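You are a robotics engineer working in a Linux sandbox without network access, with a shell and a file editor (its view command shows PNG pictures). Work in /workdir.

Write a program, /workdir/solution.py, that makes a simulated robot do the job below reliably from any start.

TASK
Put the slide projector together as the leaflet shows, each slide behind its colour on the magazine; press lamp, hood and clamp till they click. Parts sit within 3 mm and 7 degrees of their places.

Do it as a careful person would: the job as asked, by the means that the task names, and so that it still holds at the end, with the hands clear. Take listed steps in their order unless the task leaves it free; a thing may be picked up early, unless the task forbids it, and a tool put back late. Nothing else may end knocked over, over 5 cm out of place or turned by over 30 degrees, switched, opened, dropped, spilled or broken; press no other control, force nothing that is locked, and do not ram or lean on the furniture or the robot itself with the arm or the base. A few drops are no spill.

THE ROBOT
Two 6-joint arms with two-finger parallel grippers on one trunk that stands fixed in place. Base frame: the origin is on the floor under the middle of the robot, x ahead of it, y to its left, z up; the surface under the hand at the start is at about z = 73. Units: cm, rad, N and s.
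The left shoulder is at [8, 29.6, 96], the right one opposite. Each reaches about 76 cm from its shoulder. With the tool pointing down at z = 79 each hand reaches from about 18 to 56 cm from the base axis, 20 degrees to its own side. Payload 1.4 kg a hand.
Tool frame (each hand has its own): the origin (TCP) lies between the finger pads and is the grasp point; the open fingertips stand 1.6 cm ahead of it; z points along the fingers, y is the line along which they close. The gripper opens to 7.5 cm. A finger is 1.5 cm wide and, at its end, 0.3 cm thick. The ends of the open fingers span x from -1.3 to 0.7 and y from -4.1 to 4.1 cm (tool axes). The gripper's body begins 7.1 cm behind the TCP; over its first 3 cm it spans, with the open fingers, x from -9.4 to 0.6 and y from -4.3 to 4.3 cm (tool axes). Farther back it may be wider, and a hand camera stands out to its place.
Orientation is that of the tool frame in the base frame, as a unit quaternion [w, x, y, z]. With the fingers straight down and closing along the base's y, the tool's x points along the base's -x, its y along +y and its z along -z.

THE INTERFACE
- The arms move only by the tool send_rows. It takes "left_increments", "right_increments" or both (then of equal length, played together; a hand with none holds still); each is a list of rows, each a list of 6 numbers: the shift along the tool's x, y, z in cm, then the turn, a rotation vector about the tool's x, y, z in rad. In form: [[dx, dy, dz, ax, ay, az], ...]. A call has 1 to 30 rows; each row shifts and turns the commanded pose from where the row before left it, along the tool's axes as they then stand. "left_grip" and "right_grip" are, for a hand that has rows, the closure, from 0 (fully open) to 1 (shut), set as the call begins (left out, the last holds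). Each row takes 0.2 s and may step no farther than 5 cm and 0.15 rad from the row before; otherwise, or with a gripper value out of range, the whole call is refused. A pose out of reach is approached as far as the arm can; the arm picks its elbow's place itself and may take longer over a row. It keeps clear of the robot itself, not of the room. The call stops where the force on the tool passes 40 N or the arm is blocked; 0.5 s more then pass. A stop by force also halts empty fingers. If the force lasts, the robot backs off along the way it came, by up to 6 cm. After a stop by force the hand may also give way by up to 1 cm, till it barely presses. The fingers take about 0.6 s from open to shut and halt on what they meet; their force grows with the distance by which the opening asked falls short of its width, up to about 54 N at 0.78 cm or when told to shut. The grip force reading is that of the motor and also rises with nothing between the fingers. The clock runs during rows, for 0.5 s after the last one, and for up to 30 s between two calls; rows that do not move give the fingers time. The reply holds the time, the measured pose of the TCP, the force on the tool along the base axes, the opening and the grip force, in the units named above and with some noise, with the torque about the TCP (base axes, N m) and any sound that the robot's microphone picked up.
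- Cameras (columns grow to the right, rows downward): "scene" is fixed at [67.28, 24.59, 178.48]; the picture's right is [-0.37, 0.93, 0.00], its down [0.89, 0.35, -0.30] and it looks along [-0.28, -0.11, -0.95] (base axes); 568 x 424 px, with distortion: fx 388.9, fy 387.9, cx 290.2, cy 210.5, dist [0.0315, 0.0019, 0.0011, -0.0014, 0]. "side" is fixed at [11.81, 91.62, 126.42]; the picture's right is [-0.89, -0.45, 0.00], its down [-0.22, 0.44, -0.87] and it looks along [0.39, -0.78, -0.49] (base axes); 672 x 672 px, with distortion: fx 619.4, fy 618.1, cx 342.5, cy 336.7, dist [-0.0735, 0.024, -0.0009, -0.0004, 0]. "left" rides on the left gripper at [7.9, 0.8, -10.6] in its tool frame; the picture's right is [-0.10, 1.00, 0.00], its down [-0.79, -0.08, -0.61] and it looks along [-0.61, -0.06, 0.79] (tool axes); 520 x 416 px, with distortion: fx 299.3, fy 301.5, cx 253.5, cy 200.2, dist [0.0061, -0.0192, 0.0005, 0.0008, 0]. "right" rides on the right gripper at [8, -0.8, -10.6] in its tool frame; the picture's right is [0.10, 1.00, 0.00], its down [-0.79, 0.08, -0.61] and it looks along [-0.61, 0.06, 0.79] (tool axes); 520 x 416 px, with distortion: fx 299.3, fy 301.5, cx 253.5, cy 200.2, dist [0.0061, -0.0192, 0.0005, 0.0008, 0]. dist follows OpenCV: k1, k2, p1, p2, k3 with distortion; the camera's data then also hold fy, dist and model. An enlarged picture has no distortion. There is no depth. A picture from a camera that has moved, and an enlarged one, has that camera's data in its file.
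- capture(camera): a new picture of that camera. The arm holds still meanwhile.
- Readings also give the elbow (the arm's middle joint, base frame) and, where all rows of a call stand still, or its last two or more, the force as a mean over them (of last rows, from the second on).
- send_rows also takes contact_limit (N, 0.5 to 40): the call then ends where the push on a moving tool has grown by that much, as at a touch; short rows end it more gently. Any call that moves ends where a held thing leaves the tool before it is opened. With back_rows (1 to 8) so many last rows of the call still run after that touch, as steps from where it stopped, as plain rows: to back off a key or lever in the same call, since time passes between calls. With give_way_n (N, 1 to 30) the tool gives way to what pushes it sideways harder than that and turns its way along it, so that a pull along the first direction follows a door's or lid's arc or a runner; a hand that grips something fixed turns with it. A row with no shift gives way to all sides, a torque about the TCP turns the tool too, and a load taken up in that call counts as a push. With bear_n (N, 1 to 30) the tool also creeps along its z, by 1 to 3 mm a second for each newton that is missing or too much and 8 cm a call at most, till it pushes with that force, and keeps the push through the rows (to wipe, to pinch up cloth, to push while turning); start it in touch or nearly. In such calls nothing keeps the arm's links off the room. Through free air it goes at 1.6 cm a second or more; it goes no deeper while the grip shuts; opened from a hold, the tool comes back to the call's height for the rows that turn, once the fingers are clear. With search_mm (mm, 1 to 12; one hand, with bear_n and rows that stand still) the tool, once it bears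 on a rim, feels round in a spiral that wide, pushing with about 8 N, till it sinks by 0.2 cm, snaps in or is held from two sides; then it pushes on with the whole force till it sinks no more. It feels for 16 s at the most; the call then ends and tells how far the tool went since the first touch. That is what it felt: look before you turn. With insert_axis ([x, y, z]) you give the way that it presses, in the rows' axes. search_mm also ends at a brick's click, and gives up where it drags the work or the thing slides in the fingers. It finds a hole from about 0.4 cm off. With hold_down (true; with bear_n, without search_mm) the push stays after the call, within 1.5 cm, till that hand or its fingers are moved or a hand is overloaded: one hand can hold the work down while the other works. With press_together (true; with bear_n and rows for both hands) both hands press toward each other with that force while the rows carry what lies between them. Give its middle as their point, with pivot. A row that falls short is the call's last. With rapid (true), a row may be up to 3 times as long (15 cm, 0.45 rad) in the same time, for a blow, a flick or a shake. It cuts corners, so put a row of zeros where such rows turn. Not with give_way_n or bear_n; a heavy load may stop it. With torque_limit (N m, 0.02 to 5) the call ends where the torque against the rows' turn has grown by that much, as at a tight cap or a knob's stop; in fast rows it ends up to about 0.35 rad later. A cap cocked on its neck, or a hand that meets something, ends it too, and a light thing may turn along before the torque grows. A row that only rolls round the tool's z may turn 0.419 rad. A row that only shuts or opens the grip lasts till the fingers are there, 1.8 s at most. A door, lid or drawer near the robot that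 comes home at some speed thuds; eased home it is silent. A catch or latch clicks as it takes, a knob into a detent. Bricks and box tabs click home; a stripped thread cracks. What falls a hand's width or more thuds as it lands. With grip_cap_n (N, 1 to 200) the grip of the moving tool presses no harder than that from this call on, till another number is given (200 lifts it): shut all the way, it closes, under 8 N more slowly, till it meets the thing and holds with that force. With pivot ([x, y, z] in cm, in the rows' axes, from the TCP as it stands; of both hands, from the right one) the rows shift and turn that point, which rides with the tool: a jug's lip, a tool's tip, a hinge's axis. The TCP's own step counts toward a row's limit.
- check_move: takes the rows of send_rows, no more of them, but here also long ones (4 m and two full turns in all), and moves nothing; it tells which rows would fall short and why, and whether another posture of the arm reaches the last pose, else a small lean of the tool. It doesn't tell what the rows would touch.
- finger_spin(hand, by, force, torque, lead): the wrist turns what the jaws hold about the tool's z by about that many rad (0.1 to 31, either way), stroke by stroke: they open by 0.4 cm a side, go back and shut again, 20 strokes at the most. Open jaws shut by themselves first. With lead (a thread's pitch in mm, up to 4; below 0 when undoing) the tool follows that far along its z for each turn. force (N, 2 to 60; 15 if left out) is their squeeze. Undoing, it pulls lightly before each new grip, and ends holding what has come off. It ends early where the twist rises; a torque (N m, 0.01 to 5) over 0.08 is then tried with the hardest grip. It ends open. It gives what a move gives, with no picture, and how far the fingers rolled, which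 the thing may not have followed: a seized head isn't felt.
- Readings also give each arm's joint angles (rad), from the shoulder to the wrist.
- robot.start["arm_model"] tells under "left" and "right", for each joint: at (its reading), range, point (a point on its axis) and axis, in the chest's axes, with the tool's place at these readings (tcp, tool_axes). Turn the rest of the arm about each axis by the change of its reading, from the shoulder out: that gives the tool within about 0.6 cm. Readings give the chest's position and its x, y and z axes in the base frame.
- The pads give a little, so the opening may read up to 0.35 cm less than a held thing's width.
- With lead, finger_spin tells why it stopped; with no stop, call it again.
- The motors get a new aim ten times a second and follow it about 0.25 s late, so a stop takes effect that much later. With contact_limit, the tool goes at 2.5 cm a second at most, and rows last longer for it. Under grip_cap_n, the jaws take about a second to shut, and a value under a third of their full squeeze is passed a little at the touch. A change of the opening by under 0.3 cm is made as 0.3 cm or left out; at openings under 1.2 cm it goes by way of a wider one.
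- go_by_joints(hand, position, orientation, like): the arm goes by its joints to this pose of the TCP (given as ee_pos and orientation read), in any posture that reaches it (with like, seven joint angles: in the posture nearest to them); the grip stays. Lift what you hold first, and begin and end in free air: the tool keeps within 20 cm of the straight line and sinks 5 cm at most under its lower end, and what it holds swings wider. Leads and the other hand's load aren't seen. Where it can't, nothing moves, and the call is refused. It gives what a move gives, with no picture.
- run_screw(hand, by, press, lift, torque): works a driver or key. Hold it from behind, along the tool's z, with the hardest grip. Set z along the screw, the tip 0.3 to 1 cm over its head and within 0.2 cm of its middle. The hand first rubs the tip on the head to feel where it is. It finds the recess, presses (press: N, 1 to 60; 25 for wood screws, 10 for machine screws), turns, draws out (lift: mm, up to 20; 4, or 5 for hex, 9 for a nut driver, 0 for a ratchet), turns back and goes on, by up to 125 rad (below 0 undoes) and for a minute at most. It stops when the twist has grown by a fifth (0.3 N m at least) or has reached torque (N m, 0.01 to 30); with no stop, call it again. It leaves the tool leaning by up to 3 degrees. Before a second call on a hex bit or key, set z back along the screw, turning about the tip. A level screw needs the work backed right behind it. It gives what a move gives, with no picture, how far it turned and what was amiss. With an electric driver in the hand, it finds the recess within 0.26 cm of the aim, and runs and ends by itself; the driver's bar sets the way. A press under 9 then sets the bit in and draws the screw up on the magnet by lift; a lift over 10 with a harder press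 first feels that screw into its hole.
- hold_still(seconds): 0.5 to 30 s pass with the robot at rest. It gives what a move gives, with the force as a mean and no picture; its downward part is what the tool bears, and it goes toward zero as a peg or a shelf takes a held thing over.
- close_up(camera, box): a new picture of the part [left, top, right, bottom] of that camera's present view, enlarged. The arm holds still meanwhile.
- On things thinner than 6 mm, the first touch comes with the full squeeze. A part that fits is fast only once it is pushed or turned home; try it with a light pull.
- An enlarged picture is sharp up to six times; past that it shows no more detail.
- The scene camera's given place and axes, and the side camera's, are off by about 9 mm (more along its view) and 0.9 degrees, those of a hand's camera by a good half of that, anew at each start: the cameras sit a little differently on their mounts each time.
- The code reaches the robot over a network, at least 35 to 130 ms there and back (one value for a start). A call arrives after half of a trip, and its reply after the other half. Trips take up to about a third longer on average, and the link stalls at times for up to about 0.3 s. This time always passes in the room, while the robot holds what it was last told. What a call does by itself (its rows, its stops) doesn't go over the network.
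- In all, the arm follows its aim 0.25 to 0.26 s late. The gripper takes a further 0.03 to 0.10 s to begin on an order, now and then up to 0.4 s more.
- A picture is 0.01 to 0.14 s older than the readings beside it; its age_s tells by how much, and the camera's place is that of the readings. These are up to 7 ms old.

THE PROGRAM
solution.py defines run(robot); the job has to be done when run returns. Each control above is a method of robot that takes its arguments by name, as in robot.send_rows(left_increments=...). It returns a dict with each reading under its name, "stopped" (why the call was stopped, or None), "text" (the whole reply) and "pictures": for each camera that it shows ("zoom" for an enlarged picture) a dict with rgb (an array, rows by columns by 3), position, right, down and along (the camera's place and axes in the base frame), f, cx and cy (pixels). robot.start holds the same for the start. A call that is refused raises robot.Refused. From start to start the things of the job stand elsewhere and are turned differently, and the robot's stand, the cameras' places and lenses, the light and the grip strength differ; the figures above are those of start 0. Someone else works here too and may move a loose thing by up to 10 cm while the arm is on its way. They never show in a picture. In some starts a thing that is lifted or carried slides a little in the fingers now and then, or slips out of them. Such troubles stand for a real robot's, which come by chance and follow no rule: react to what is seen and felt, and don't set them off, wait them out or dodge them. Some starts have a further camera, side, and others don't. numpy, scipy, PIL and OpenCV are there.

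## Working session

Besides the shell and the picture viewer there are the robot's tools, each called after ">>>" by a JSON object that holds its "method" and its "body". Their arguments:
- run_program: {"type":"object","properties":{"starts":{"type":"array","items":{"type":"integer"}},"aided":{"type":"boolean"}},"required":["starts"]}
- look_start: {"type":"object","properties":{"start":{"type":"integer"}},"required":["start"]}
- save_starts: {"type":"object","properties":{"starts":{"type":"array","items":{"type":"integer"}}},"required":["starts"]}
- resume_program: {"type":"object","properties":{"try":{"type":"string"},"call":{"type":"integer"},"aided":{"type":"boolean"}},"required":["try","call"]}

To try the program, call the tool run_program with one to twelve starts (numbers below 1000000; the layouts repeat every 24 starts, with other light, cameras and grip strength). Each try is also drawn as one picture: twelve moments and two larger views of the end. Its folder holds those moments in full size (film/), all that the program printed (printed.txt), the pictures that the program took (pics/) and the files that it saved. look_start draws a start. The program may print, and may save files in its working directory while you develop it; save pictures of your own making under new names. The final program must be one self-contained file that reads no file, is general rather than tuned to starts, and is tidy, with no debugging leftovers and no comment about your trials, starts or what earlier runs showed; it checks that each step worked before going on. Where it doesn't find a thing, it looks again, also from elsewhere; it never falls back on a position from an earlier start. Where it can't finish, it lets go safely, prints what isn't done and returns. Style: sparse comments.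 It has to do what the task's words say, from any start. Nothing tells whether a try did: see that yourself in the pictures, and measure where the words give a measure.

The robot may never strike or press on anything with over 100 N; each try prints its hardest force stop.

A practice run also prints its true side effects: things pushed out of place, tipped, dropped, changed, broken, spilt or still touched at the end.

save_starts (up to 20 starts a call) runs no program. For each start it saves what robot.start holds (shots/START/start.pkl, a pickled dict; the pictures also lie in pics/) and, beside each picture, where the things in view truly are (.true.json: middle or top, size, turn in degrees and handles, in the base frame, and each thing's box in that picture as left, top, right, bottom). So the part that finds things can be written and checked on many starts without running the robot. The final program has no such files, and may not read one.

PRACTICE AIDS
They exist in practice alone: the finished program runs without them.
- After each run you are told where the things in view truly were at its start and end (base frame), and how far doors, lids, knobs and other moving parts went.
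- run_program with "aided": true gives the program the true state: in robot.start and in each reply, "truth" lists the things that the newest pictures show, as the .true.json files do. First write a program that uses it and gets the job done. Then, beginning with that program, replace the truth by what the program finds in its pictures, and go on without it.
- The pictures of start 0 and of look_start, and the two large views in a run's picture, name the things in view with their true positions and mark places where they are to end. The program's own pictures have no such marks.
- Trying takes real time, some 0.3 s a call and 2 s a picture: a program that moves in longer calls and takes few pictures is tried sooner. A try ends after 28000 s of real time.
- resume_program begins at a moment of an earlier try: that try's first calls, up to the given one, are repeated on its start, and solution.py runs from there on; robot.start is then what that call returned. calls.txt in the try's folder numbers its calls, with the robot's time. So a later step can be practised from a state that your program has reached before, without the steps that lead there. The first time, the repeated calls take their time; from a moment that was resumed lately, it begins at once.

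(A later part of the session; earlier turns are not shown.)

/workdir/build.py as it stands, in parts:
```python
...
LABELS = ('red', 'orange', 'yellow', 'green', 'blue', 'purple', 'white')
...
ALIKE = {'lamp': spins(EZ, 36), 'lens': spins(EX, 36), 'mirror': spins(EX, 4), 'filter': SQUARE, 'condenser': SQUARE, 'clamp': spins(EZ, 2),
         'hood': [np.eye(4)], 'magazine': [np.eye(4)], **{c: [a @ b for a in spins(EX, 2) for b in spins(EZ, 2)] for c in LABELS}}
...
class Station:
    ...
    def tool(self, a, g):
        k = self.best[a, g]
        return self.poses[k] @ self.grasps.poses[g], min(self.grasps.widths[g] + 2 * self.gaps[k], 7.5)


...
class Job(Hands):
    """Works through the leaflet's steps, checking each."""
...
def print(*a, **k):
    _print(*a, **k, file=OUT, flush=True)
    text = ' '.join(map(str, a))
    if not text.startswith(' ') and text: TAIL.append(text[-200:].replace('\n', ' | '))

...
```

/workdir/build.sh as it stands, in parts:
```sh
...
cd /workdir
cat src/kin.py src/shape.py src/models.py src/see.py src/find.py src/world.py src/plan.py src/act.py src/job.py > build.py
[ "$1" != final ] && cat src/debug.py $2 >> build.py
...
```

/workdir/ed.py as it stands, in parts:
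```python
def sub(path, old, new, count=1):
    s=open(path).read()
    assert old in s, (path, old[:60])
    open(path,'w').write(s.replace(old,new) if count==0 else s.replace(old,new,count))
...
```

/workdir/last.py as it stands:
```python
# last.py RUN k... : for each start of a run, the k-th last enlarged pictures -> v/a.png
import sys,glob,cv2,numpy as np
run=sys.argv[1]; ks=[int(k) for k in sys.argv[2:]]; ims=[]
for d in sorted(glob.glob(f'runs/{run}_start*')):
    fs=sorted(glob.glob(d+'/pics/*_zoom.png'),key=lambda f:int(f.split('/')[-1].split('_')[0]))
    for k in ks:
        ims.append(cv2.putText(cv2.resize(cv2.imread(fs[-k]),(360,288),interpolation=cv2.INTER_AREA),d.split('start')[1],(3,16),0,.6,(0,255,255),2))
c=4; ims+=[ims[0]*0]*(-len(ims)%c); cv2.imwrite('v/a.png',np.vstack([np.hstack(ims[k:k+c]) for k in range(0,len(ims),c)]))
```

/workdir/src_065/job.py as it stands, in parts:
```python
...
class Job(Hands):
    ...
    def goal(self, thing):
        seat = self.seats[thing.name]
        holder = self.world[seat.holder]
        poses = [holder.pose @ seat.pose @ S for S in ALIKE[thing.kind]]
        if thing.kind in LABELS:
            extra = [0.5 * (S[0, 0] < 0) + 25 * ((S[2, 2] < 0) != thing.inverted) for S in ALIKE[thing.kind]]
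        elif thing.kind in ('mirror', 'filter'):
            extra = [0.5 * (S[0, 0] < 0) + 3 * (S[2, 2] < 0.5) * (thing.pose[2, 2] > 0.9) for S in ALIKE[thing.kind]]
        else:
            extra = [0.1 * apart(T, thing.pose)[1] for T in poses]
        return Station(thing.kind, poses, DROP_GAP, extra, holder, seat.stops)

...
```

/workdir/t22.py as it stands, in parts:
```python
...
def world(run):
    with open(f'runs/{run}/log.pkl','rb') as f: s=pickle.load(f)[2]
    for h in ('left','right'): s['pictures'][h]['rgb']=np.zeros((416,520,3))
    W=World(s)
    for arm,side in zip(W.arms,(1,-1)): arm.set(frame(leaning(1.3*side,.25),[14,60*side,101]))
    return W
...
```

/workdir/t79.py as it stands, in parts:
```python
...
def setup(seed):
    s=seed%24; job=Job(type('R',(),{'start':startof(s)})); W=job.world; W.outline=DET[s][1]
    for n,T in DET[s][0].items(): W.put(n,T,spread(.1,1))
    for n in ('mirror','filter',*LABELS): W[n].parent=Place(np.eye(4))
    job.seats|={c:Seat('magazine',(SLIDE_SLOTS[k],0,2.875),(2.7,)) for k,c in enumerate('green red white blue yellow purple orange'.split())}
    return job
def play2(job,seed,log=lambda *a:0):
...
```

>>> {"method": "run_program", "body": {"starts": [337,341,349,352,354,357,358,359,376,378]}}

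```text
start 337: the program ran to its end; ended at 1380 s after 688 calls; force stops 0; side effects: none; picture: runs/065_start337/film.png
truly, at the start (base frame, cm): slide projector middle [49.2, 12.1, 77.8], turned -98.0 degrees; lamp mirror middle [37.9, 47.2, 76.3], turned -89.0 degrees; condenser middle [46.8, 39.5, 76.3], turned 70.0 degrees; heat filter middle [38.2, 32.2, 76.3], turned -89.0 degrees; condenser middle [48.4, 54.8, 73.7], turned -66.0 degrees; projection lens middle [58.3, -3.9, 75.2], turned -157.0 degrees; slide magazine middle [49.0, -18.3, 75.1], turned -90.0 degrees; green slide middle [39.0, -18.0, 76.3], turned -90.0 degrees; red slide middle [39.0, -9.0, 76.3], turned -90.0 degrees; white slide middle [39.0, -27.0, 76.3], turned -90.0 degrees; blue slide middle [39.0, -21.0, 76.3], turned -90.0 degrees; yellow slide middle [39.0, -15.0, 76.3], turned -90.0 degrees; purple slide middle [39.0, -24.0, 76.3], turned -90.0 degrees; orange slide middle [39.0, -12.0, 76.3], turned -90.0 degrees; projector lamp middle [48.4, 29.7, 74.9], turned 92.0 degrees; lamp hood middle [59.4, 36.4, 78.1], turned -87.0 degrees
truly, at the end (base frame, cm): slide projector middle [41.0, 11.3, 77.8], turned -96.0 degrees; lamp mirror middle [46.2, 21.8, 79.3], turned -96.0 degrees; condenser middle [45.5, 15.9, 79.3], turned 83.0 degrees; heat filter middle [45.3, 13.7, 79.3], turned -97.0 degrees; condenser middle [45.0, 11.5, 79.3], turned -97.0 degrees; projection lens middle [43.9, 2.0, 79.3], turned -96.0 degrees; slide magazine middle [36.0, 10.2, 77.3], turned -96.0 degrees; green slide middle [36.6, 15.4, 78.9], turned -96.0 degrees; red slide middle [36.5, 13.9, 78.9], turned -96.0 degrees; white slide middle [36.3, 12.5, 78.9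], turned -96.0 degrees; blue slide middle [36.1, 11.0, 78.9], turned -96.0 degrees; yellow slide middle [36.0, 9.5, 78.9], turned -96.0 degrees; purple slide middle [35.8, 7.9, 78.9], turned -97.0 degrees; orange slide middle [35.6, 6.5, 78.9], turned -96.0 degrees; projector lamp middle [45.9, 18.9, 79.0], turned 104.0 degrees; lamp hood middle [45.6, 16.7, 80.3], turned -97.0 degrees
shove hood F=0.0 [58.3 37.  78.1] to [58.3 46.7 78.1] by -6
found hood[59.6 45.5 78.3] missing []
the blue slipped out of the fingers
found blue[ 49.4 -17.7  73.9] missing []
The projector is put together.
cpu 163 calls 688

start 341: the program ran to its end; ended at 1415 s after 704 calls; force stops 0; side effects: none; picture: runs/065_start341/film.png
truly, at the start (base frame, cm): slide projector middle [59.3, 7.2, 77.8], turned -89.0 degrees; lamp mirror middle [49.0, 42.5, 76.3], turned -90.0 degrees; condenser middle [56.6, 34.1, 76.3], turned -4.0 degrees; heat filter middle [49.0, 27.5, 76.3], turned -90.0 degrees; condenser middle [49.2, 49.8, 73.7], turned -56.0 degrees; projection lens middle [67.8, -17.7, 76.3], turned -91.0 degrees; slide magazine middle [57.8, -21.8, 75.1], turned -91.0 degrees; green slide middle [47.8, -21.4, 76.3], turned -91.0 degrees; red slide middle [47.9, -12.4, 76.3], turned -91.0 degrees; white slide middle [47.7, -30.4, 76.3], turned -91.0 degrees; blue slide middle [47.8, -24.4, 76.3], turned -91.0 degrees; yellow slide middle [47.8, -18.4, 76.3], turned -91.0 degrees; purple slide middle [47.7, -27.4, 76.3], turned -91.0 degrees; orange slide middle [47.9, -15.4, 76.3], turned -91.0 degrees; projector lamp middle [56.0, 26.9, 74.9], turned 98.0 degrees; lamp hood middle [76.1, 38.3, 78.0], turned -128.0 degrees
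truly, at the end (base frame, cm): slide projector middle [51.0, 5.1, 77.8], turned -85.0 degrees; lamp mirror middle [54.1, 16.4, 79.3], turned -85.0 degrees; condenser middle [54.6, 10.4, 79.3], turned -85.0 degrees; heat filter middle [54.8, 8.2, 79.3], turned -86.0 degrees; condenser middle [54.9, 6.1, 79.3], turned 95.0 degrees; projection lens middle [55.6, -3.5, 79.3], turned -85.0 degrees; slide magazine middle [46.3, 2.9, 77.3], turned -86.0 degrees; green slide middle [46.0, 8.2, 78.9], turned -86.0 degrees; red slide middle [46.1, 6.7, 78.9], turned -86.0 degrees; white slide middle [46.2, 5.2, 78.9], turned -86.0 degrees; blue slide middle [46.3, 3.7, 78.9], turned -85.0 degrees; yellow slide middle [46.4, 2.2, 78.9], turned -86.0 degrees; purple slide middle [46.5, 0.7, 78.9], turned -86.0 degrees; orange slide middle [46.6, -0.8, 78.9], turned -86.0 degrees; projector lamp middle [54.3, 13.5, 79.0], turned -165.0 degrees; lamp hood middle [54.5, 11.2, 80.3], turned -85.0 degrees
the fingers met something at the hood
found missing []
The projector is put together.
cpu 149 calls 704

start 349: the program ran to its end; ended at 1427 s after 695 calls; force stops 0; side effects: none; picture: runs/065_start349/film.png
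truly, at the start (base frame, cm): slide projector middle [54.8, 0.6, 77.8], turned 24.0 degrees; lamp mirror middle [44.0, 37.5, 76.3], turned -90.0 degrees; condenser middle [46.3, 40.4, 76.3], turned -93.0 degrees; heat filter middle [44.0, 22.5, 76.3], turned -90.0 degrees; condenser middle [49.5, 31.8, 76.3], turned -103.0 degrees; projection lens middle [64.5, -10.1, 75.2], turned -7.0 degrees; slide magazine middle [54.0, -28.3, 75.1], turned -90.0 degrees; green slide middle [44.0, -28.0, 76.3], turned -90.0 degrees; red slide middle [44.0, -19.0, 76.3], turned -90.0 degrees; white slide middle [44.0, -37.0, 76.3], turned -90.0 degrees; blue slide middle [44.0, -31.0, 76.3], turned -90.0 degrees; yellow slide middle [44.0, -25.0, 76.3], turned -90.0 degrees; purple slide middle [44.0, -34.0, 76.3], turned -90.0 degrees; orange slide middle [44.0, -22.0, 76.3], turned -90.0 degrees; projector lamp middle [58.5, 14.4, 74.1], turned -31.0 degrees; lamp hood middle [65.7, 23.1, 78.1], turned 2.0 degrees
truly, at the end (base frame, cm): slide projector middle [51.3, -0.3, 77.8], turned 29.0 degrees; lamp mirror middle [39.7, -2.1, 79.3], turned 28.0 degrees; condenser middle [48.9, 3.0, 79.3], turned -151.0 degrees; heat filter middle [46.9, 1.9, 79.3], turned -151.0 degrees; condenser middle [45.0, 0.8, 79.3], turned -151.0 degrees; projection lens middle [57.2, 7.5, 79.3], turned 29.0 degrees; slide magazine middle [55.2, -3.6, 77.3], turned 29.0 degrees; green slide middle [50.6, -6.2, 78.9], turned 29.0 degrees; red slide middle [51.9, -5.4, 78.9], turned 29.0 degrees; white slide middle [53.1, -4.7, 78.9], turned 29.0 degrees; blue slide middle [54.5, -4.0, 78.9], turned 29.0 degrees; yellow slide middle [55.8, -3.2, 78.9], turned 29.0 degrees; purple slide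 middle [57.1, -2.5, 78.9], turned 29.0 degrees; orange slide middle [58.4, -1.9, 78.9], turned -151.0 degrees; projector lamp middle [42.2, -0.6, 79.0], turned 176.0 degrees; lamp hood middle [44.3, 0.5, 80.3], turned 28.0 degrees
The projector is put together.
cpu 145 calls 695

start 352: the program ran to its end; ended at 1286 s after 633 calls; force stops 0; side effects: none; picture: runs/065_start352/film.png
truly, at the start (base frame, cm): slide projector middle [49.9, -0.3, 77.8], turned -92.0 degrees; lamp mirror middle [39.0, 37.5, 76.3], turned -90.0 degrees; condenser middle [50.3, 35.6, 76.3], turned 5.0 degrees; heat filter middle [39.0, 22.5, 76.3], turned -90.0 degrees; condenser middle [44.1, 44.6, 73.7], turned -161.0 degrees; projection lens middle [59.4, -25.1, 76.3], turned -93.0 degrees; slide magazine middle [49.2, -28.8, 75.1], turned -93.0 degrees; green slide middle [39.3, -27.9, 76.3], turned -93.0 degrees; red slide middle [39.8, -18.9, 76.3], turned -93.0 degrees; white slide middle [38.7, -36.9, 76.3], turned -93.0 degrees; blue slide middle [39.1, -30.9, 76.3], turned -93.0 degrees; yellow slide middle [39.4, -24.9, 76.3], turned -93.0 degrees; purple slide middle [38.9, -33.9, 76.3], turned -93.0 degrees; orange slide middle [39.6, -21.9, 76.3], turned -93.0 degrees; projector lamp middle [57.9, 15.3, 74.1], turned 127.0 degrees; lamp hood middle [65.5, 31.5, 78.0], turned -98.0 degrees
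truly, at the end (base frame, cm): slide projector middle [42.5, -2.4, 77.8], turned -86.0 degrees; lamp mirror middle [45.8, 8.9, 79.3], turned -86.0 degrees; condenser middle [46.1, 2.9, 79.3], turned 93.0 degrees; heat filter middle [46.3, 0.7, 79.3], turned -87.0 degrees; condenser middle [46.4, -1.5, 79.3], turned -86.0 degrees; projection lens middle [47.1, -11.1, 79.3], turned -86.0 degrees; slide magazine middle [37.8, -4.4, 77.3], turned -86.0 degrees; green slide middle [37.4, 0.9, 78.9], turned -86.0 degrees; red slide middle [37.5, -0.6, 78.9], turned -87.0 degrees; white slide middle [37.7, -2.1, 78.9], turned -86.0 degrees; blue slide middle [37.7, -3.6, 78.9], turned -86.0 degrees; yellow slide middle [37.9, -5.1, 78.9], turned -86.0 degrees; purple slide middle [37.9, -6.6, 78.9], turned -87.0 degrees; orange slide middle [38.0, -8.1, 78.9], turned -86.0 degrees; projector lamp middle [45.9, 6.0, 79.0], turned 84.0 degrees; lamp hood middle [46.1, 3.7, 80.3], turned -86.0 degrees
the magazine is not where it was
The projector is put together.
cpu 123 calls 633

start 354: the program ran to its end; ended at 1793 s after 832 calls; force stops 0; side effects: none; picture: runs/065_start354/film.png
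truly, at the start (base frame, cm): slide projector middle [54.3, 16.0, 77.8], turned -92.0 degrees; lamp mirror middle [45.3, 51.1, 76.3], turned -87.0 degrees; condenser middle [59.8, 40.7, 76.3], turned 156.0 degrees; heat filter middle [46.0, 36.1, 76.3], turned -87.0 degrees; condenser middle [55.2, 58.7, 73.7], turned -128.0 degrees; projection lens middle [67.2, -3.8, 76.0], turned 114.0 degrees; slide magazine middle [52.6, -11.9, 75.1], turned -96.0 degrees; green slide middle [42.7, -10.6, 76.3], turned -96.0 degrees; red slide middle [43.6, -1.7, 76.3], turned -96.0 degrees; white slide middle [41.8, -19.6, 76.3], turned -96.0 degrees; blue slide middle [42.4, -13.6, 76.3], turned -96.0 degrees; yellow slide middle [43.0, -7.6, 76.3], turned -96.0 degrees; purple slide middle [42.1, -16.6, 76.3], turned -96.0 degrees; orange slide middle [43.3, -4.6, 76.3], turned -96.0 degrees; projector lamp middle [52.1, 35.1, 74.9], turned -16.0 degrees; lamp hood middle [70.4, 46.1, 78.1], turned 103.0 degrees
truly, at the end (base frame, cm): slide projector middle [43.4, 15.0, 77.8], turned -88.0 degrees; lamp mirror middle [47.0, 26.2, 79.3], turned -88.0 degrees; condenser middle [47.2, 20.1, 79.3], turned 92.0 degrees; heat filter middle [47.3, 18.0, 79.3], turned -88.0 degrees; condenser middle [47.4, 15.8, 79.3], turned 92.0 degrees; projection lens middle [47.8, 6.2, 79.3], turned -88.0 degrees; slide magazine middle [38.6, 13.0, 77.3], turned -88.0 degrees; green slide middle [38.5, 18.3, 78.9], turned -88.0 degrees; red slide middle [38.5, 16.8, 78.9], turned -88.0 degrees; white slide middle [38.6, 15.3, 78.9], turned -88.0 degrees; blue slide middle [38.6, 13.8, 78.9], turned -88.0 degrees; yellow slide middle [38.7, 12.3, 78.9], turned 92.0 degrees; purple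 slide middle [38.7, 10.8, 78.9], turned -88.0 degrees; orange slide middle [38.8, 9.3, 78.9], turned -88.0 degrees; projector lamp middle [47.1, 23.3, 79.0], turned -143.0 degrees; lamp hood middle [47.2, 21.0, 80.3], turned -88.0 degrees
the hood has been turned, for a better hold
the hood is not where it was
found missing []
the right arm was held up
found missing []
the yellow slipped out of the fingers
found yellow[36.3 -7.  73.5] missing []
the right arm was stopped: stopped in row 3 (right hand): the held thing left the tool; the commanded pose is now the measured one
found yellow[36.  -7.2 73.9] missing []
The projector is put together.
cpu 186 calls 832

start 357: the program ran to its end; ended at 1279 s after 630 calls; force stops 0; side effects: none; picture: runs/065_start357/film.png
truly, at the start (base frame, cm): slide projector middle [51.2, 1.1, 77.8], turned -97.0 degrees; lamp mirror middle [39.9, 38.4, 76.3], turned -94.0 degrees; condenser middle [46.2, 37.9, 76.3], turned -6.0 degrees; heat filter middle [38.8, 23.4, 76.3], turned -94.0 degrees; condenser middle [46.6, 27.6, 76.3], turned 137.0 degrees; projection lens middle [58.0, -23.7, 76.3], turned -90.0 degrees; slide magazine middle [48.1, -27.9, 75.1], turned -90.0 degrees; green slide middle [38.1, -27.7, 76.3], turned -90.0 degrees; red slide middle [38.1, -18.7, 76.3], turned -90.0 degrees; white slide middle [38.1, -36.7, 76.3], turned -90.0 degrees; blue slide middle [38.1, -30.7, 76.3], turned -90.0 degrees; yellow slide middle [38.1, -24.7, 76.3], turned -90.0 degrees; purple slide middle [38.1, -33.7, 76.3], turned -90.0 degrees; orange slide middle [38.1, -21.7, 76.3], turned -90.0 degrees; projector lamp middle [54.3, 23.9, 74.9], turned 124.0 degrees; lamp hood middle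 [62.0, 28.5, 78.1], turned -103.0 degrees
truly, at the end (base frame, cm): slide projector middle [44.2, 1.0, 77.8], turned -92.0 degrees; lamp mirror middle [48.6, 11.9, 79.3], turned -92.0 degrees; condenser middle [48.2, 1.4, 79.3], turned -92.0 degrees; heat filter middle [48.3, 3.6, 79.3], turned -92.0 degrees; condenser middle [48.4, 5.8, 79.3], turned 88.0 degrees; projection lens middle [47.9, -8.1, 79.3], turned -92.0 degrees; slide magazine middle [39.4, -0.7, 77.3], turned -92.0 degrees; green slide middle [39.6, 4.6, 78.9], turned -91.0 degrees; red slide middle [39.5, 3.1, 78.9], turned -92.0 degrees; white slide middle [39.5, 1.6, 78.9], turned -92.0 degrees; blue slide middle [39.4, 0.1, 78.9], turned -91.0 degrees; yellow slide middle [39.4, -1.4, 78.9], turned -92.0 degrees; purple slide middle [39.3, -2.9, 78.9], turned -92.0 degrees; orange slide middle [39.3, -4.4, 78.9], turned -92.0 degrees; projector lamp middle [48.5, 8.9, 79.0], turned -161.0 degrees; lamp hood middle [48.4, 6.6, 80.3], turned -92.0 degrees
shove hood F=0.0 [62.3 27.6 78.2] to [59.4 18.3 78.2] by -6
found hood[59.8 18.2 78. ] missing []
the lens is not where it was
21.9  76.3] yellow[ 37.2 -24.9  76.3] green[ 37.2 -27.9  76.3] blue[ 37.1 -30.9  76.3] purple[ 37.1 -33.9  76.3] white[ 37.  -36.9  76.3] lens[ 57.2 -24.3  76.3] magazine[ 47.1 -28.3  75.4] missing []
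The projector is put together.
cpu 124 calls 630

start 358: the program ran to its end; ended at 1477 s after 725 calls; force stops 0; side effects: none; picture: runs/065_start358/film.png
truly, at the start (base frame, cm): slide projector middle [62.5, 2.4, 77.8], turned -97.0 degrees; lamp mirror middle [49.0, 37.5, 76.3], turned -90.0 degrees; condenser middle [48.6, 43.6, 73.7], turned 6.0 degrees; heat filter middle [49.0, 22.5, 76.3], turned -90.0 degrees; condenser middle [61.1, 43.8, 73.8], turned 90.0 degrees; projection lens middle [77.8, -7.6, 75.2], turned 159.0 degrees; slide magazine middle [59.0, -28.3, 75.1], turned -90.0 degrees; green slide middle [49.0, -28.0, 76.3], turned -90.0 degrees; red slide middle [49.0, -19.0, 76.3], turned -90.0 degrees; white slide middle [49.0, -37.0, 76.3], turned -90.0 degrees; blue slide middle [49.0, -31.0, 76.3], turned -90.0 degrees; yellow slide middle [49.0, -25.0, 76.3], turned -90.0 degrees; purple slide middle [49.0, -34.0, 76.3], turned -90.0 degrees; orange slide middle [49.0, -22.0, 76.3], turned -90.0 degrees; projector lamp middle [51.6, 25.5, 74.9], turned 91.0 degrees; lamp hood middle [74.2, 30.6, 78.1], turned 42.0 degrees
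truly, at the end (base frame, cm): slide projector middle [46.8, 2.0, 77.8], turned -88.0 degrees; lamp mirror middle [50.4, 13.1, 79.3], turned -88.0 degrees; condenser middle [50.8, 2.7, 79.3], turned -88.0 degrees; heat filter middle [50.7, 4.9, 79.3], turned -88.0 degrees; condenser middle [50.7, 7.1, 79.3], turned 92.0 degrees; projection lens middle [51.2, -6.8, 79.3], turned -88.0 degrees; slide magazine middle [42.1, 0.0, 77.3], turned -88.0 degrees; green slide middle [41.9, 5.3, 78.9], turned -87.0 degrees; red slide middle [42.0, 3.8, 78.9], turned -88.0 degrees; white slide middle [42.1, 2.4, 78.9], turned -87.0 degrees; blue slide middle [42.1, 0.9, 78.9], turned -87.0 degrees; yellow slide middle [42.2, -0.6, 78.9], turned -88.0 degrees; purple slide middle [42.3, -2.1, 78.9], turned -88.0 degrees; orange slide middle [42.3, -3.7, 78.9], turned -87.0 degrees; projector lamp middle [50.5, 10.2, 79.0], turned -149.0 degrees; lamp hood middle [50.6, 7.9, 80.3], turned -88.0 degrees
the lamp has slid in the fingers
the condenser 2 is not where it was
shove lens F=3.5 [77.3 -8.1 75.2] to [ 72.8 -15.9  75.2] by 0
found lens[77.4 -7.9 75.1] missing []
shove lens F=3.5 [77.5 -8.  75. ] to [ 76.2 -15.9  75. ] by 0
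found lens[ 76.8 -14.2  75.1] missing []
The projector is put together.
cpu 162 calls 725

start 359: the program ran to its end; ended at 1397 s after 657 calls; force stops 0; side effects: none; picture: runs/065_start359/film.png
truly, at the start (base frame, cm): slide projector middle [55.0, 11.3, 77.8], turned -172.0 degrees; lamp mirror middle [44.7, 46.3, 76.3], turned -93.0 degrees; condenser middle [58.2, 37.1, 76.3], turned -164.0 degrees; heat filter middle [44.0, 31.3, 76.3], turned -93.0 degrees; condenser middle [54.0, 48.8, 76.3], turned 52.0 degrees; projection lens middle [64.2, -12.6, 76.3], turned -92.0 degrees; slide magazine middle [54.1, -16.4, 75.1], turned -92.0 degrees; green slide middle [44.1, -15.7, 76.3], turned -92.0 degrees; red slide middle [44.5, -6.7, 76.3], turned -92.0 degrees; white slide middle [43.8, -24.7, 76.3], turned -92.0 degrees; blue slide middle [44.0, -18.7, 76.3], turned -92.0 degrees; yellow slide middle [44.2, -12.7, 76.3], turned -92.0 degrees; purple slide middle [43.9, -21.7, 76.3], turned -92.0 degrees; orange slide middle [44.4, -9.7, 76.3], turned -92.0 degrees; projector lamp middle [54.1, 33.3, 76.8], turned -93.0 degrees; lamp hood middle [66.4, 38.0, 78.1], turned 93.0 degrees
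truly, at the end (base frame, cm): slide projector middle [50.2, 14.7, 77.8], turned -166.0 degrees; lamp mirror middle [61.8, 13.6, 79.3], turned -166.0 degrees; condenser middle [56.0, 12.1, 79.3], turned -166.0 degrees; heat filter middle [53.9, 11.5, 79.3], turned -166.0 degrees; condenser middle [51.8, 11.0, 79.3], turned 14.0 degrees; projection lens middle [42.5, 8.7, 79.3], turned -166.0 degrees; slide magazine middle [47.3, 18.9, 77.3], turned -166.0 degrees; green slide middle [52.5, 20.2, 78.9], turned -166.0 degrees; red slide middle [51.0, 19.9, 78.9], turned -166.0 degrees; white slide middle [49.5, 19.5, 78.9], turned -166.0 degrees; blue slide middle [48.1, 19.1, 78.9], turned -166.0 degrees; yellow slide middle [46.6, 18.7, 78.9], turned -166.0 degrees; purple slide middle [45.2, 18.4, 78.9], turned -166.0 degrees; orange slide middle [43.7, 18.0, 78.9], turned -165.0 degrees; projector lamp middle [59.0, 12.8, 79.0], turned -36.0 degrees; lamp hood middle [56.8, 12.3, 80.3], turned -166.0 degrees
The projector is put together.
cpu 138 calls 657

start 376: the program ran to its end; ended at 1276 s after 654 calls; force stops 0; side effects: none; picture: runs/065_start376/film.png
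truly, at the start (base frame, cm): slide projector middle [49.9, -0.3, 77.8], turned -92.0 degrees; lamp mirror middle [39.0, 37.5, 76.3], turned -90.0 degrees; condenser middle [50.3, 35.6, 76.3], turned 5.0 degrees; heat filter middle [39.0, 22.5, 76.3], turned -90.0 degrees; condenser middle [44.1, 44.6, 73.7], turned -161.0 degrees; projection lens middle [59.4, -25.1, 76.3], turned -93.0 degrees; slide magazine middle [49.2, -28.8, 75.1], turned -93.0 degrees; green slide middle [39.3, -27.9, 76.3], turned -93.0 degrees; red slide middle [39.8, -18.9, 76.3], turned -93.0 degrees; white slide middle [38.7, -36.9, 76.3], turned -93.0 degrees; blue slide middle [39.1, -30.9, 76.3], turned -93.0 degrees; yellow slide middle [39.4, -24.9, 76.3], turned -93.0 degrees; purple slide middle [38.9, -33.9, 76.3], turned -93.0 degrees; orange slide middle [39.6, -21.9, 76.3], turned -93.0 degrees; projector lamp middle [57.9, 15.3, 74.1], turned 127.0 degrees; lamp hood middle [65.5, 31.5, 78.0], turned -98.0 degrees
truly, at the end (base frame, cm): slide projector middle [42.4, -2.1, 77.8], turned -85.0 degrees; lamp mirror middle [45.5, 9.2, 79.3], turned -85.0 degrees; condenser middle [45.9, 3.2, 79.3], turned -85.0 degrees; heat filter middle [46.2, 1.0, 79.3], turned -86.0 degrees; condenser middle [46.4, -1.2, 79.3], turned -85.0 degrees; projection lens middle [47.2, -10.8, 79.3], turned -85.0 degrees; slide magazine middle [37.8, -4.3, 77.3], turned -85.0 degrees; green slide middle [37.3, 1.0, 78.9], turned -85.0 degrees; red slide middle [37.5, -0.6, 78.9], turned -85.0 degrees; white slide middle [37.6, -2.0, 78.9], turned -85.0 degrees; blue slide middle [37.8, -3.6, 78.9], turned -85.0 degrees; yellow slide middle [37.9, -5.1, 78.9], turned -85.0 degrees; purple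 slide middle [38.0, -6.5, 78.9], turned -85.0 degrees; orange slide middle [38.2, -8.0, 78.9], turned -85.0 degrees; lamp hood middle [45.9, 4.0, 80.3], turned -85.0 degrees; lens clamp middle [47.1, -10.2, 80.2], turned -85.0 degrees
the fingers did not close on the condenser 2
found condenser 2[39.4 52.4 73.8] missing []
The projector is put together.
cpu 130 calls 654

start 378: the program ran to its end; ended at 1661 s after 796 calls; force stops 0; side effects: none; picture: runs/065_start378/film.png
truly, at the start (base frame, cm): slide projector middle [54.3, 16.0, 77.8], turned -92.0 degrees; lamp mirror middle [45.3, 51.1, 76.3], turned -87.0 degrees; condenser middle [59.8, 40.7, 76.3], turned 156.0 degrees; heat filter middle [46.0, 36.1, 76.3], turned -87.0 degrees; condenser middle [55.2, 58.7, 73.7], turned -128.0 degrees; projection lens middle [67.2, -3.8, 76.0], turned 114.0 degrees; slide magazine middle [52.6, -11.9, 75.1], turned -96.0 degrees; green slide middle [42.7, -10.6, 76.3], turned -96.0 degrees; red slide middle [43.6, -1.7, 76.3], turned -96.0 degrees; white slide middle [41.8, -19.6, 76.3], turned -96.0 degrees; blue slide middle [42.4, -13.6, 76.3], turned -96.0 degrees; yellow slide middle [43.0, -7.6, 76.3], turned -96.0 degrees; purple slide middle [42.1, -16.6, 76.3], turned -96.0 degrees; orange slide middle [43.3, -4.6, 76.3], turned -96.0 degrees; projector lamp middle [52.1, 35.1, 74.9], turned -16.0 degrees; lamp hood middle [70.4, 46.1, 78.1], turned 103.0 degrees
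truly, at the end (base frame, cm): slide projector middle [43.3, 14.8, 77.8], turned -89.0 degrees; lamp mirror middle [47.1, 25.9, 79.3], turned -89.0 degrees; condenser middle [47.2, 19.9, 79.3], turned 91.0 degrees; heat filter middle [47.3, 17.7, 79.3], turned -89.0 degrees; condenser middle [47.3, 15.5, 79.3], turned 91.0 degrees; projection lens middle [47.4, 5.9, 79.3], turned -89.0 degrees; slide magazine middle [38.6, 13.0, 77.3], turned -89.0 degrees; green slide middle [38.5, 18.2, 78.9], turned -89.0 degrees; red slide middle [38.5, 16.7, 78.9], turned -89.0 degrees; white slide middle [38.5, 15.2, 78.9], turned -89.0 degrees; blue slide middle [38.5, 13.8, 78.9], turned -89.0 degrees; yellow slide middle [38.6, 12.2, 78.9], turned -88.0 degrees; purple slide middle [38.6, 10.7, 78.9], turned -89.0 degrees; orange slide middle [38.7, 9.2, 78.9], turned -89.0 degrees; projector lamp middle [47.1, 23.0, 79.0], turned -149.0 degrees; lamp hood middle [47.2, 20.7, 80.3], turned -89.0 degrees
the hood has been turned, for a better hold
the hood is not where it was
found missing []
the hood slipped out of the fingers
found hood[66.8 21.6 76.9] missing []
found missing []
found missing []
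The projector is put together.
cpu 184 calls 796
```

```bash
cd /workdir && export OMP_NUM_THREADS=1 OPENBLAS_NUM_THREADS=1; ls runs/065_start349 | head -30; python last.py 065 17 18 2>&1 | tail -2; cat > t93.py <<'E'
# flips of slides and filter in the offline job
from t79 import *
for seed in map(int,sys.argv[1:]):
    out=[]
    def log(n,m,m2,goal,goal2):
        if (n in LABELS or n=='filter') and m2.second is goal2:
            k=goal2.best[m2.a,m2.g]; S=ALIKE[n][k]
            out.append(f"{n[:3]}:{'lr'[m.a]}{m.cost:.1f}{'FLIP'*bool(S[0,0]<0)}")
    line=play2(setup(seed),seed,log)
    print(seed,*out,'|',line,flush=True)
E
(timeout 550 python t93.py 0 1 2 3 4 5 6 7 8 9 10 11 > v/a.txt 2>&1 &); timeout 550 python t93.py 12 13 14 15 16 17 18 19 20 21 22 23; sleep 3; cat v/a.txt
```

```text
calls.txt
film
film.png
log.pkl
pics
printed.txt
solution.py
stock9.jpg
stock9.pkl
trace.txt
views.pkl
12 fil:l0.1 gre:r1.9 red:l0.6 whi:r2.3 blu:r0.7 yel:r0.6 pur:r0.5 ora:r0.5 | 
13 fil:l0.6FLIP gre:r0.1 red:r0.4 whi:r0.4 blu:r0.7 yel:r1.9 pur:r2.4 ora:r2.4 |  clam:r14,l7,r4,l0,
14 fil:l0.1 gre:r0.1 red:r0.4 whi:r0.4 blu:r0.5 yel:r0.5 pur:r0.5 ora:r0.5 |  clam:r11,r6,r1,
15 fil:l0.1 gre:r0.3 red:r0.7 whi:r0.6 blu:r0.5 yel:r0.5 pur:r0.5 ora:r0.4 | 
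16 fil:l0.1 gre:r0.1 red:r0.4 whi:r0.4 blu:r0.4 yel:r0.4 pur:r0.4 ora:r0.4 | 
17 fil:l0.1 gre:r0.4 red:l0.5 whi:r0.6 blu:r0.5 yel:r0.5 pur:r0.5 ora:r0.5 | 
18 fil:l0.1 gre:l0.3 red:l0.5 whi:l1.5 blu:l0.8 yel:l0.5 pur:r0.8 ora:l0.5 |  clam:r8,r4,r0,
19 fil:l0.2 gre:r0.8 red:l0.9 whi:r0.7 blu:r0.6 yel:r0.5 pur:r0.5 ora:r0.5 | 
20 fil:l1.6 gre:r0.9FLIP red:r1.3FLIP whi:r1.3FLIP blu:r1.2FLIP yel:r1.1FLIP pur:r1.1FLIP ora:r1.0FLIP | 
21 fil:l0.2 gre:r0.2 red:r0.5 whi:r0.4 blu:r0.4 yel:r0.4 pur:r0.4 ora:r0.4 |  clam:r10,r7,r4,r1,
22 fil:l0.2 gre:r0.3 red:r0.5 whi:r0.5 blu:r0.5 yel:r0.5 pur:r0.4 ora:r0.4 |  lamp:l6,pull[-1  0],l1, lens:drag4N8,r4,
23 fil:l0.2 gre:l0.7 red:l0.6 whi:r1.5FLIP blu:r1.5FLIP yel:l0.9 pur:r1.3FLIP ora:l0.7 |  mirr:pull[-4 -8],l1, clam:r16,l4,l0,
0 fil:l0.1 gre:l0.3 red:l0.4 whi:r1.2 blu:r1.0 yel:l0.5 pur:r0.5 ora:l0.5 | 
1 fil:l0.1 gre:l1.1 red:l0.5 whi:r1.1FLIP blu:r0.7 yel:r0.5 pur:r0.5 ora:r0.5 |  clam:r8,r4,r1,
2 fil:l0.5 gre:r0.2 red:r0.5 whi:r0.4 blu:r0.4 yel:r0.4 pur:r0.4 ora:r0.4 | 
3 fil:l0.1 gre:r0.8 red:l0.5 whi:r0.7 blu:r0.6 yel:r0.5 pur:r0.5 ora:r0.5 |  clam:r9,r4,r1,
4 fil:l0.1 gre:r0.2 red:r0.5 whi:r0.5 blu:r0.5 yel:r0.5 pur:r0.5 ora:r0.4 |  clam:r11,r8,r1,
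5 fil:l0.2 gre:r0.3 red:r0.6 whi:r0.5 blu:r0.5 yel:r0.5 pur:r0.5 ora:r0.5 | 
6 fil:l0.5 gre:r1.0FLIP red:l1.1 whi:r1.3FLIP blu:r1.3FLIP yel:r1.3FLIP pur:r1.2FLIP ora:r1.2FLIP |  clam:r10,l4,r1,
7 fil:l0.1 gre:r0.2 red:r0.5 whi:r0.6 blu:r0.6 yel:r0.6 pur:r0.6 ora:r0.7 |  clam:r11,r5,r2,
8 fil:l0.5 gre:r0.2 red:r0.4 whi:r0.4 blu:r0.4 yel:r0.4 pur:r0.4 ora:r0.4 | 
9 fil:l0.1 gre:l0.5 red:l0.5 whi:r0.6 blu:r0.5 yel:r0.5 pur:r0.5 ora:r0.5 | 
10 fil:l0.1 gre:r0.2 red:r0.5 whi:r0.5 blu:r0.5 yel:r0.4 pur:r0.4 ora:r0.4 | 
11 fil:l0.1 gre:r1.0FLIP red:l1.3 whi:r1.2FLIP blu:r1.1FLIP yel:r1.1FLIP pur:r1.1FLIP ora:r1.0FLIP |  lamp:l5,pull[-2 -2],l1,
```

View /workdir/v/a.png

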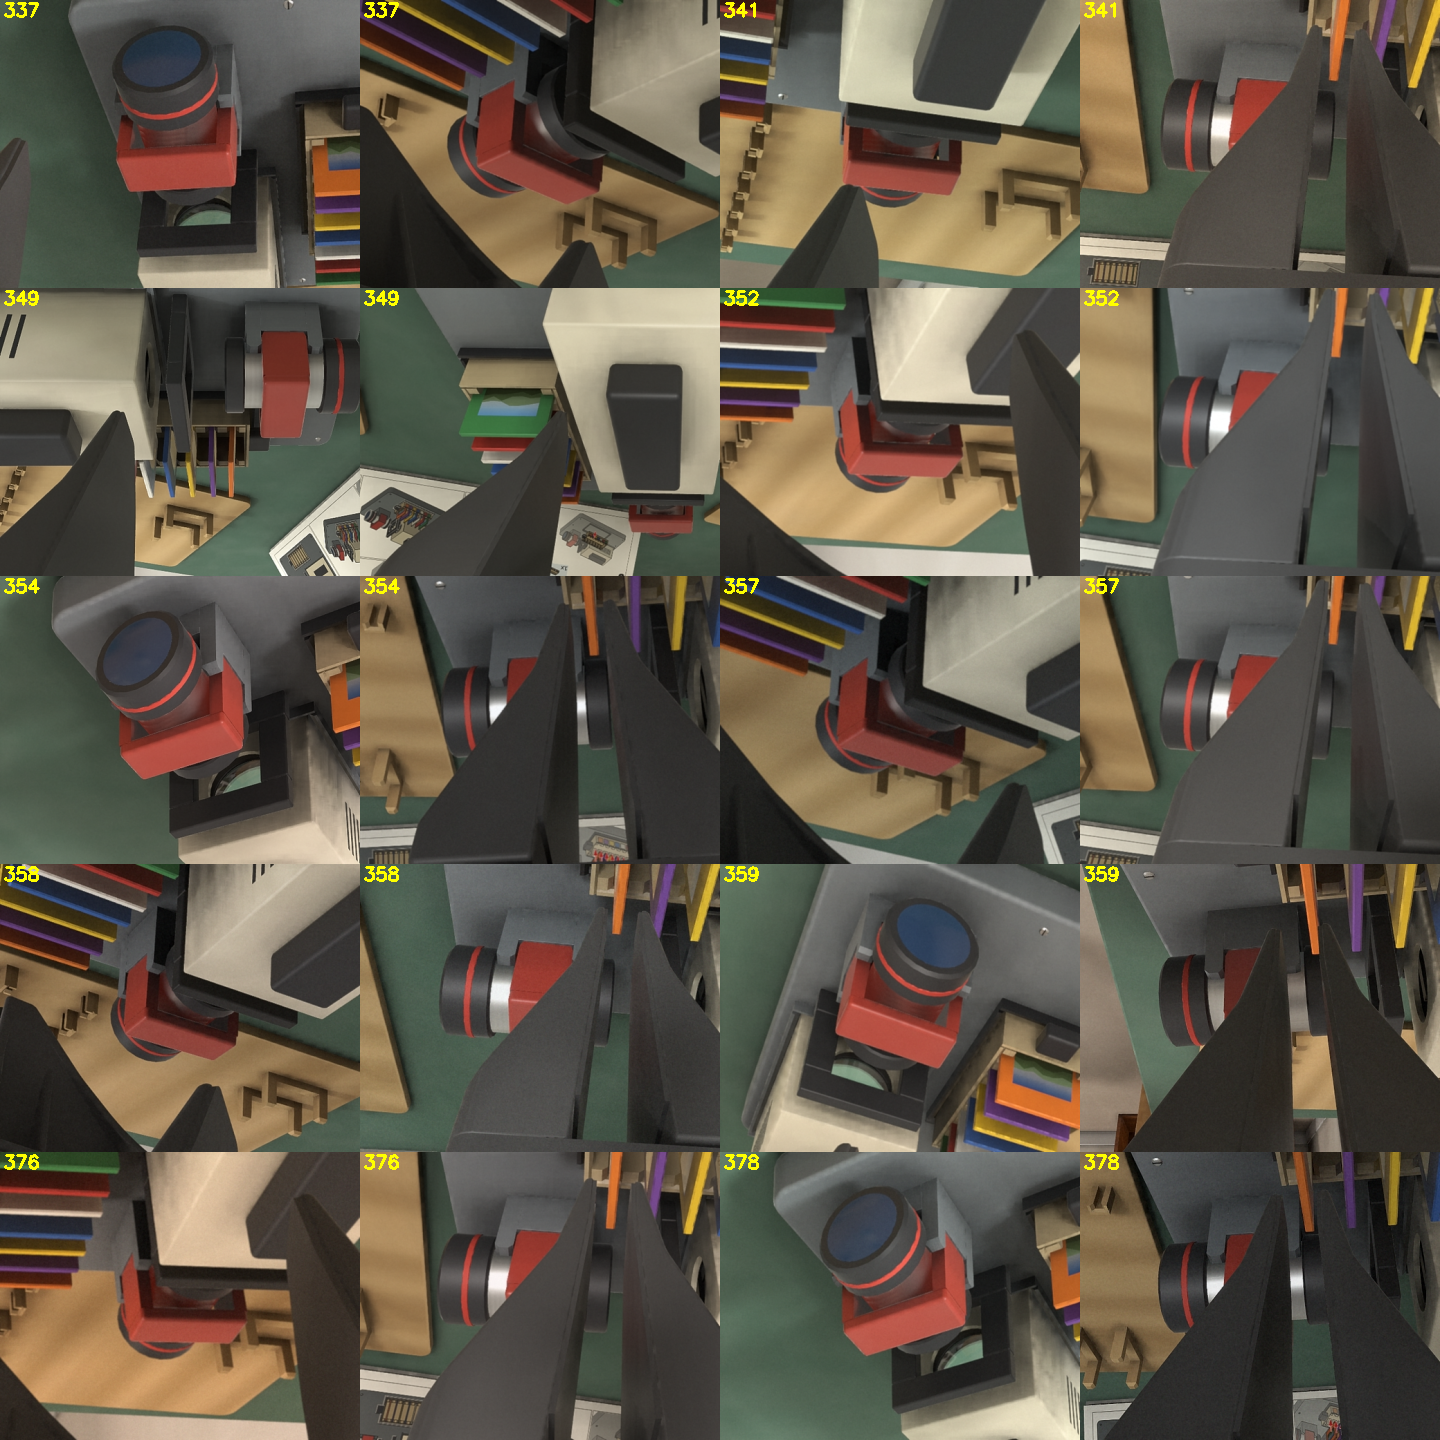

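```bash
cd /workdir && export OMP_NUM_THREADS=1 OPENBLAS_NUM_THREADS=1; cat > t94.py <<'E'
from t79 import *
_goal=Job.goal
def goal(self,thing):
    s=_goal(self,thing)
    if thing.kind in (*LABELS,'filter'): s.extra=s.extra+np.c_[[20*(S[0,0]<0) for S in ALIKE[thing.kind]]]
    return s
Job.goal=goal
for seed in map(int,sys.argv[1:]):
    out=[]
    def log(n,m,m2,goal,goal2):
        if (n in LABELS or n=='filter'):
            tilt=lambda st,m: np.degrees(np.arccos(-st.tool(m.a,m.g)[0][2,2]))
            out.append(f"{n[:3]}:{'lr'[m.a]}{m.cost:.1f}w{m.first.grasps.widths[m.g]:.0f}t{tilt(m.first,m):.0f}>{tilt(m2.second,m2):.0f}"+('FLIP'*bool(ALIKE[n][goal2.best[m2.a,m2.g]][0,0]<0) if m2.second is goal2 else 'H' if m2.second.holder else 'T'))
    job=setup(seed); line=play2(job,seed,log); P=job.world['projector'].pose
    print(seed,round(np.degrees(np.arctan2(P[1,0],P[0,0]))),*out,flush=True)
E
(timeout 550 python t94.py 1 6 11 > v/a.txt 2>&1 &); timeout 550 python t94.py 13 20 23; sleep 3; cat v/a.txt
```

```text
13 24 fil:l0.9w5t23>23 gre:r0.1w0t0>2 red:r0.4w0t0>1 whi:r0.4w0t0>1 blu:r0.7w0t7>8 yel:r1.9w0t7>6 pur:r2.4w5t23>25 ora:r2.4w5t23>23
20 162 fil:l1.6w5t30>30 gre:r2.4w5t37>39 red:r2.3w5t37>38 whi:r3.0w5t30>30 blu:r2.3w5t37>40 yel:r2.2w5t37>38 pur:r2.3w5t30>30 ora:r2.2w5t37>37
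23 -178 fil:l0.2w0t15>14 gre:l0.7w0t37>36 red:l0.6w0t15>13 whi:r2.4w5t45>45 blu:l1.7w0t52>53 yel:l0.9w0t30>31 pur:r2.2w5t37>39 ora:l0.7w0t22>22
1 -101 fil:l0.1w0t0>1 gre:l1.1w0t45>45 red:l0.5w0t15>16 whi:r1.1w0t23>22 blu:r0.7w0t23>24 yel:r0.5w0t15>15 pur:r0.5w0t8>8 ora:r0.5w0t8>7
6 162 fil:l0.5w0t30>30 gre:r3.7w5t53>54 red:l1.1w0t38>38 whi:r2.8w5t30>29 blu:r2.8w5t45>43 yel:l2.3w0t53>51 pur:r2.3w5t30>31 ora:l1.5w0t46>45
11 172 fil:l0.1w0t8>6 gre:r2.2w5t38>37 red:l1.3w0t30>29 whi:r2.9w5t30>29 blu:r2.3w5t38>36 yel:r2.2w5t38>39 pur:r2.4w5t15>15 ora:l1.7w0t30>30
```

```bash
cd /workdir && python - <<'E'
from ed import *
sub('src/job.py',"extra = [0.5 * (S[0, 0] < 0) + 25 *","extra = [2.4 * (S[0, 0] < 0) + 25 *")
sub('src/job.py',"extra = [0.5 * (S[0, 0] < 0) + 3 *","extra = [2.4 * (S[0, 0] < 0) + 3 *")
E
./build.sh dev && rm -rf src_066 && cp -r src src_066
```

```text
2849 solution.py
```

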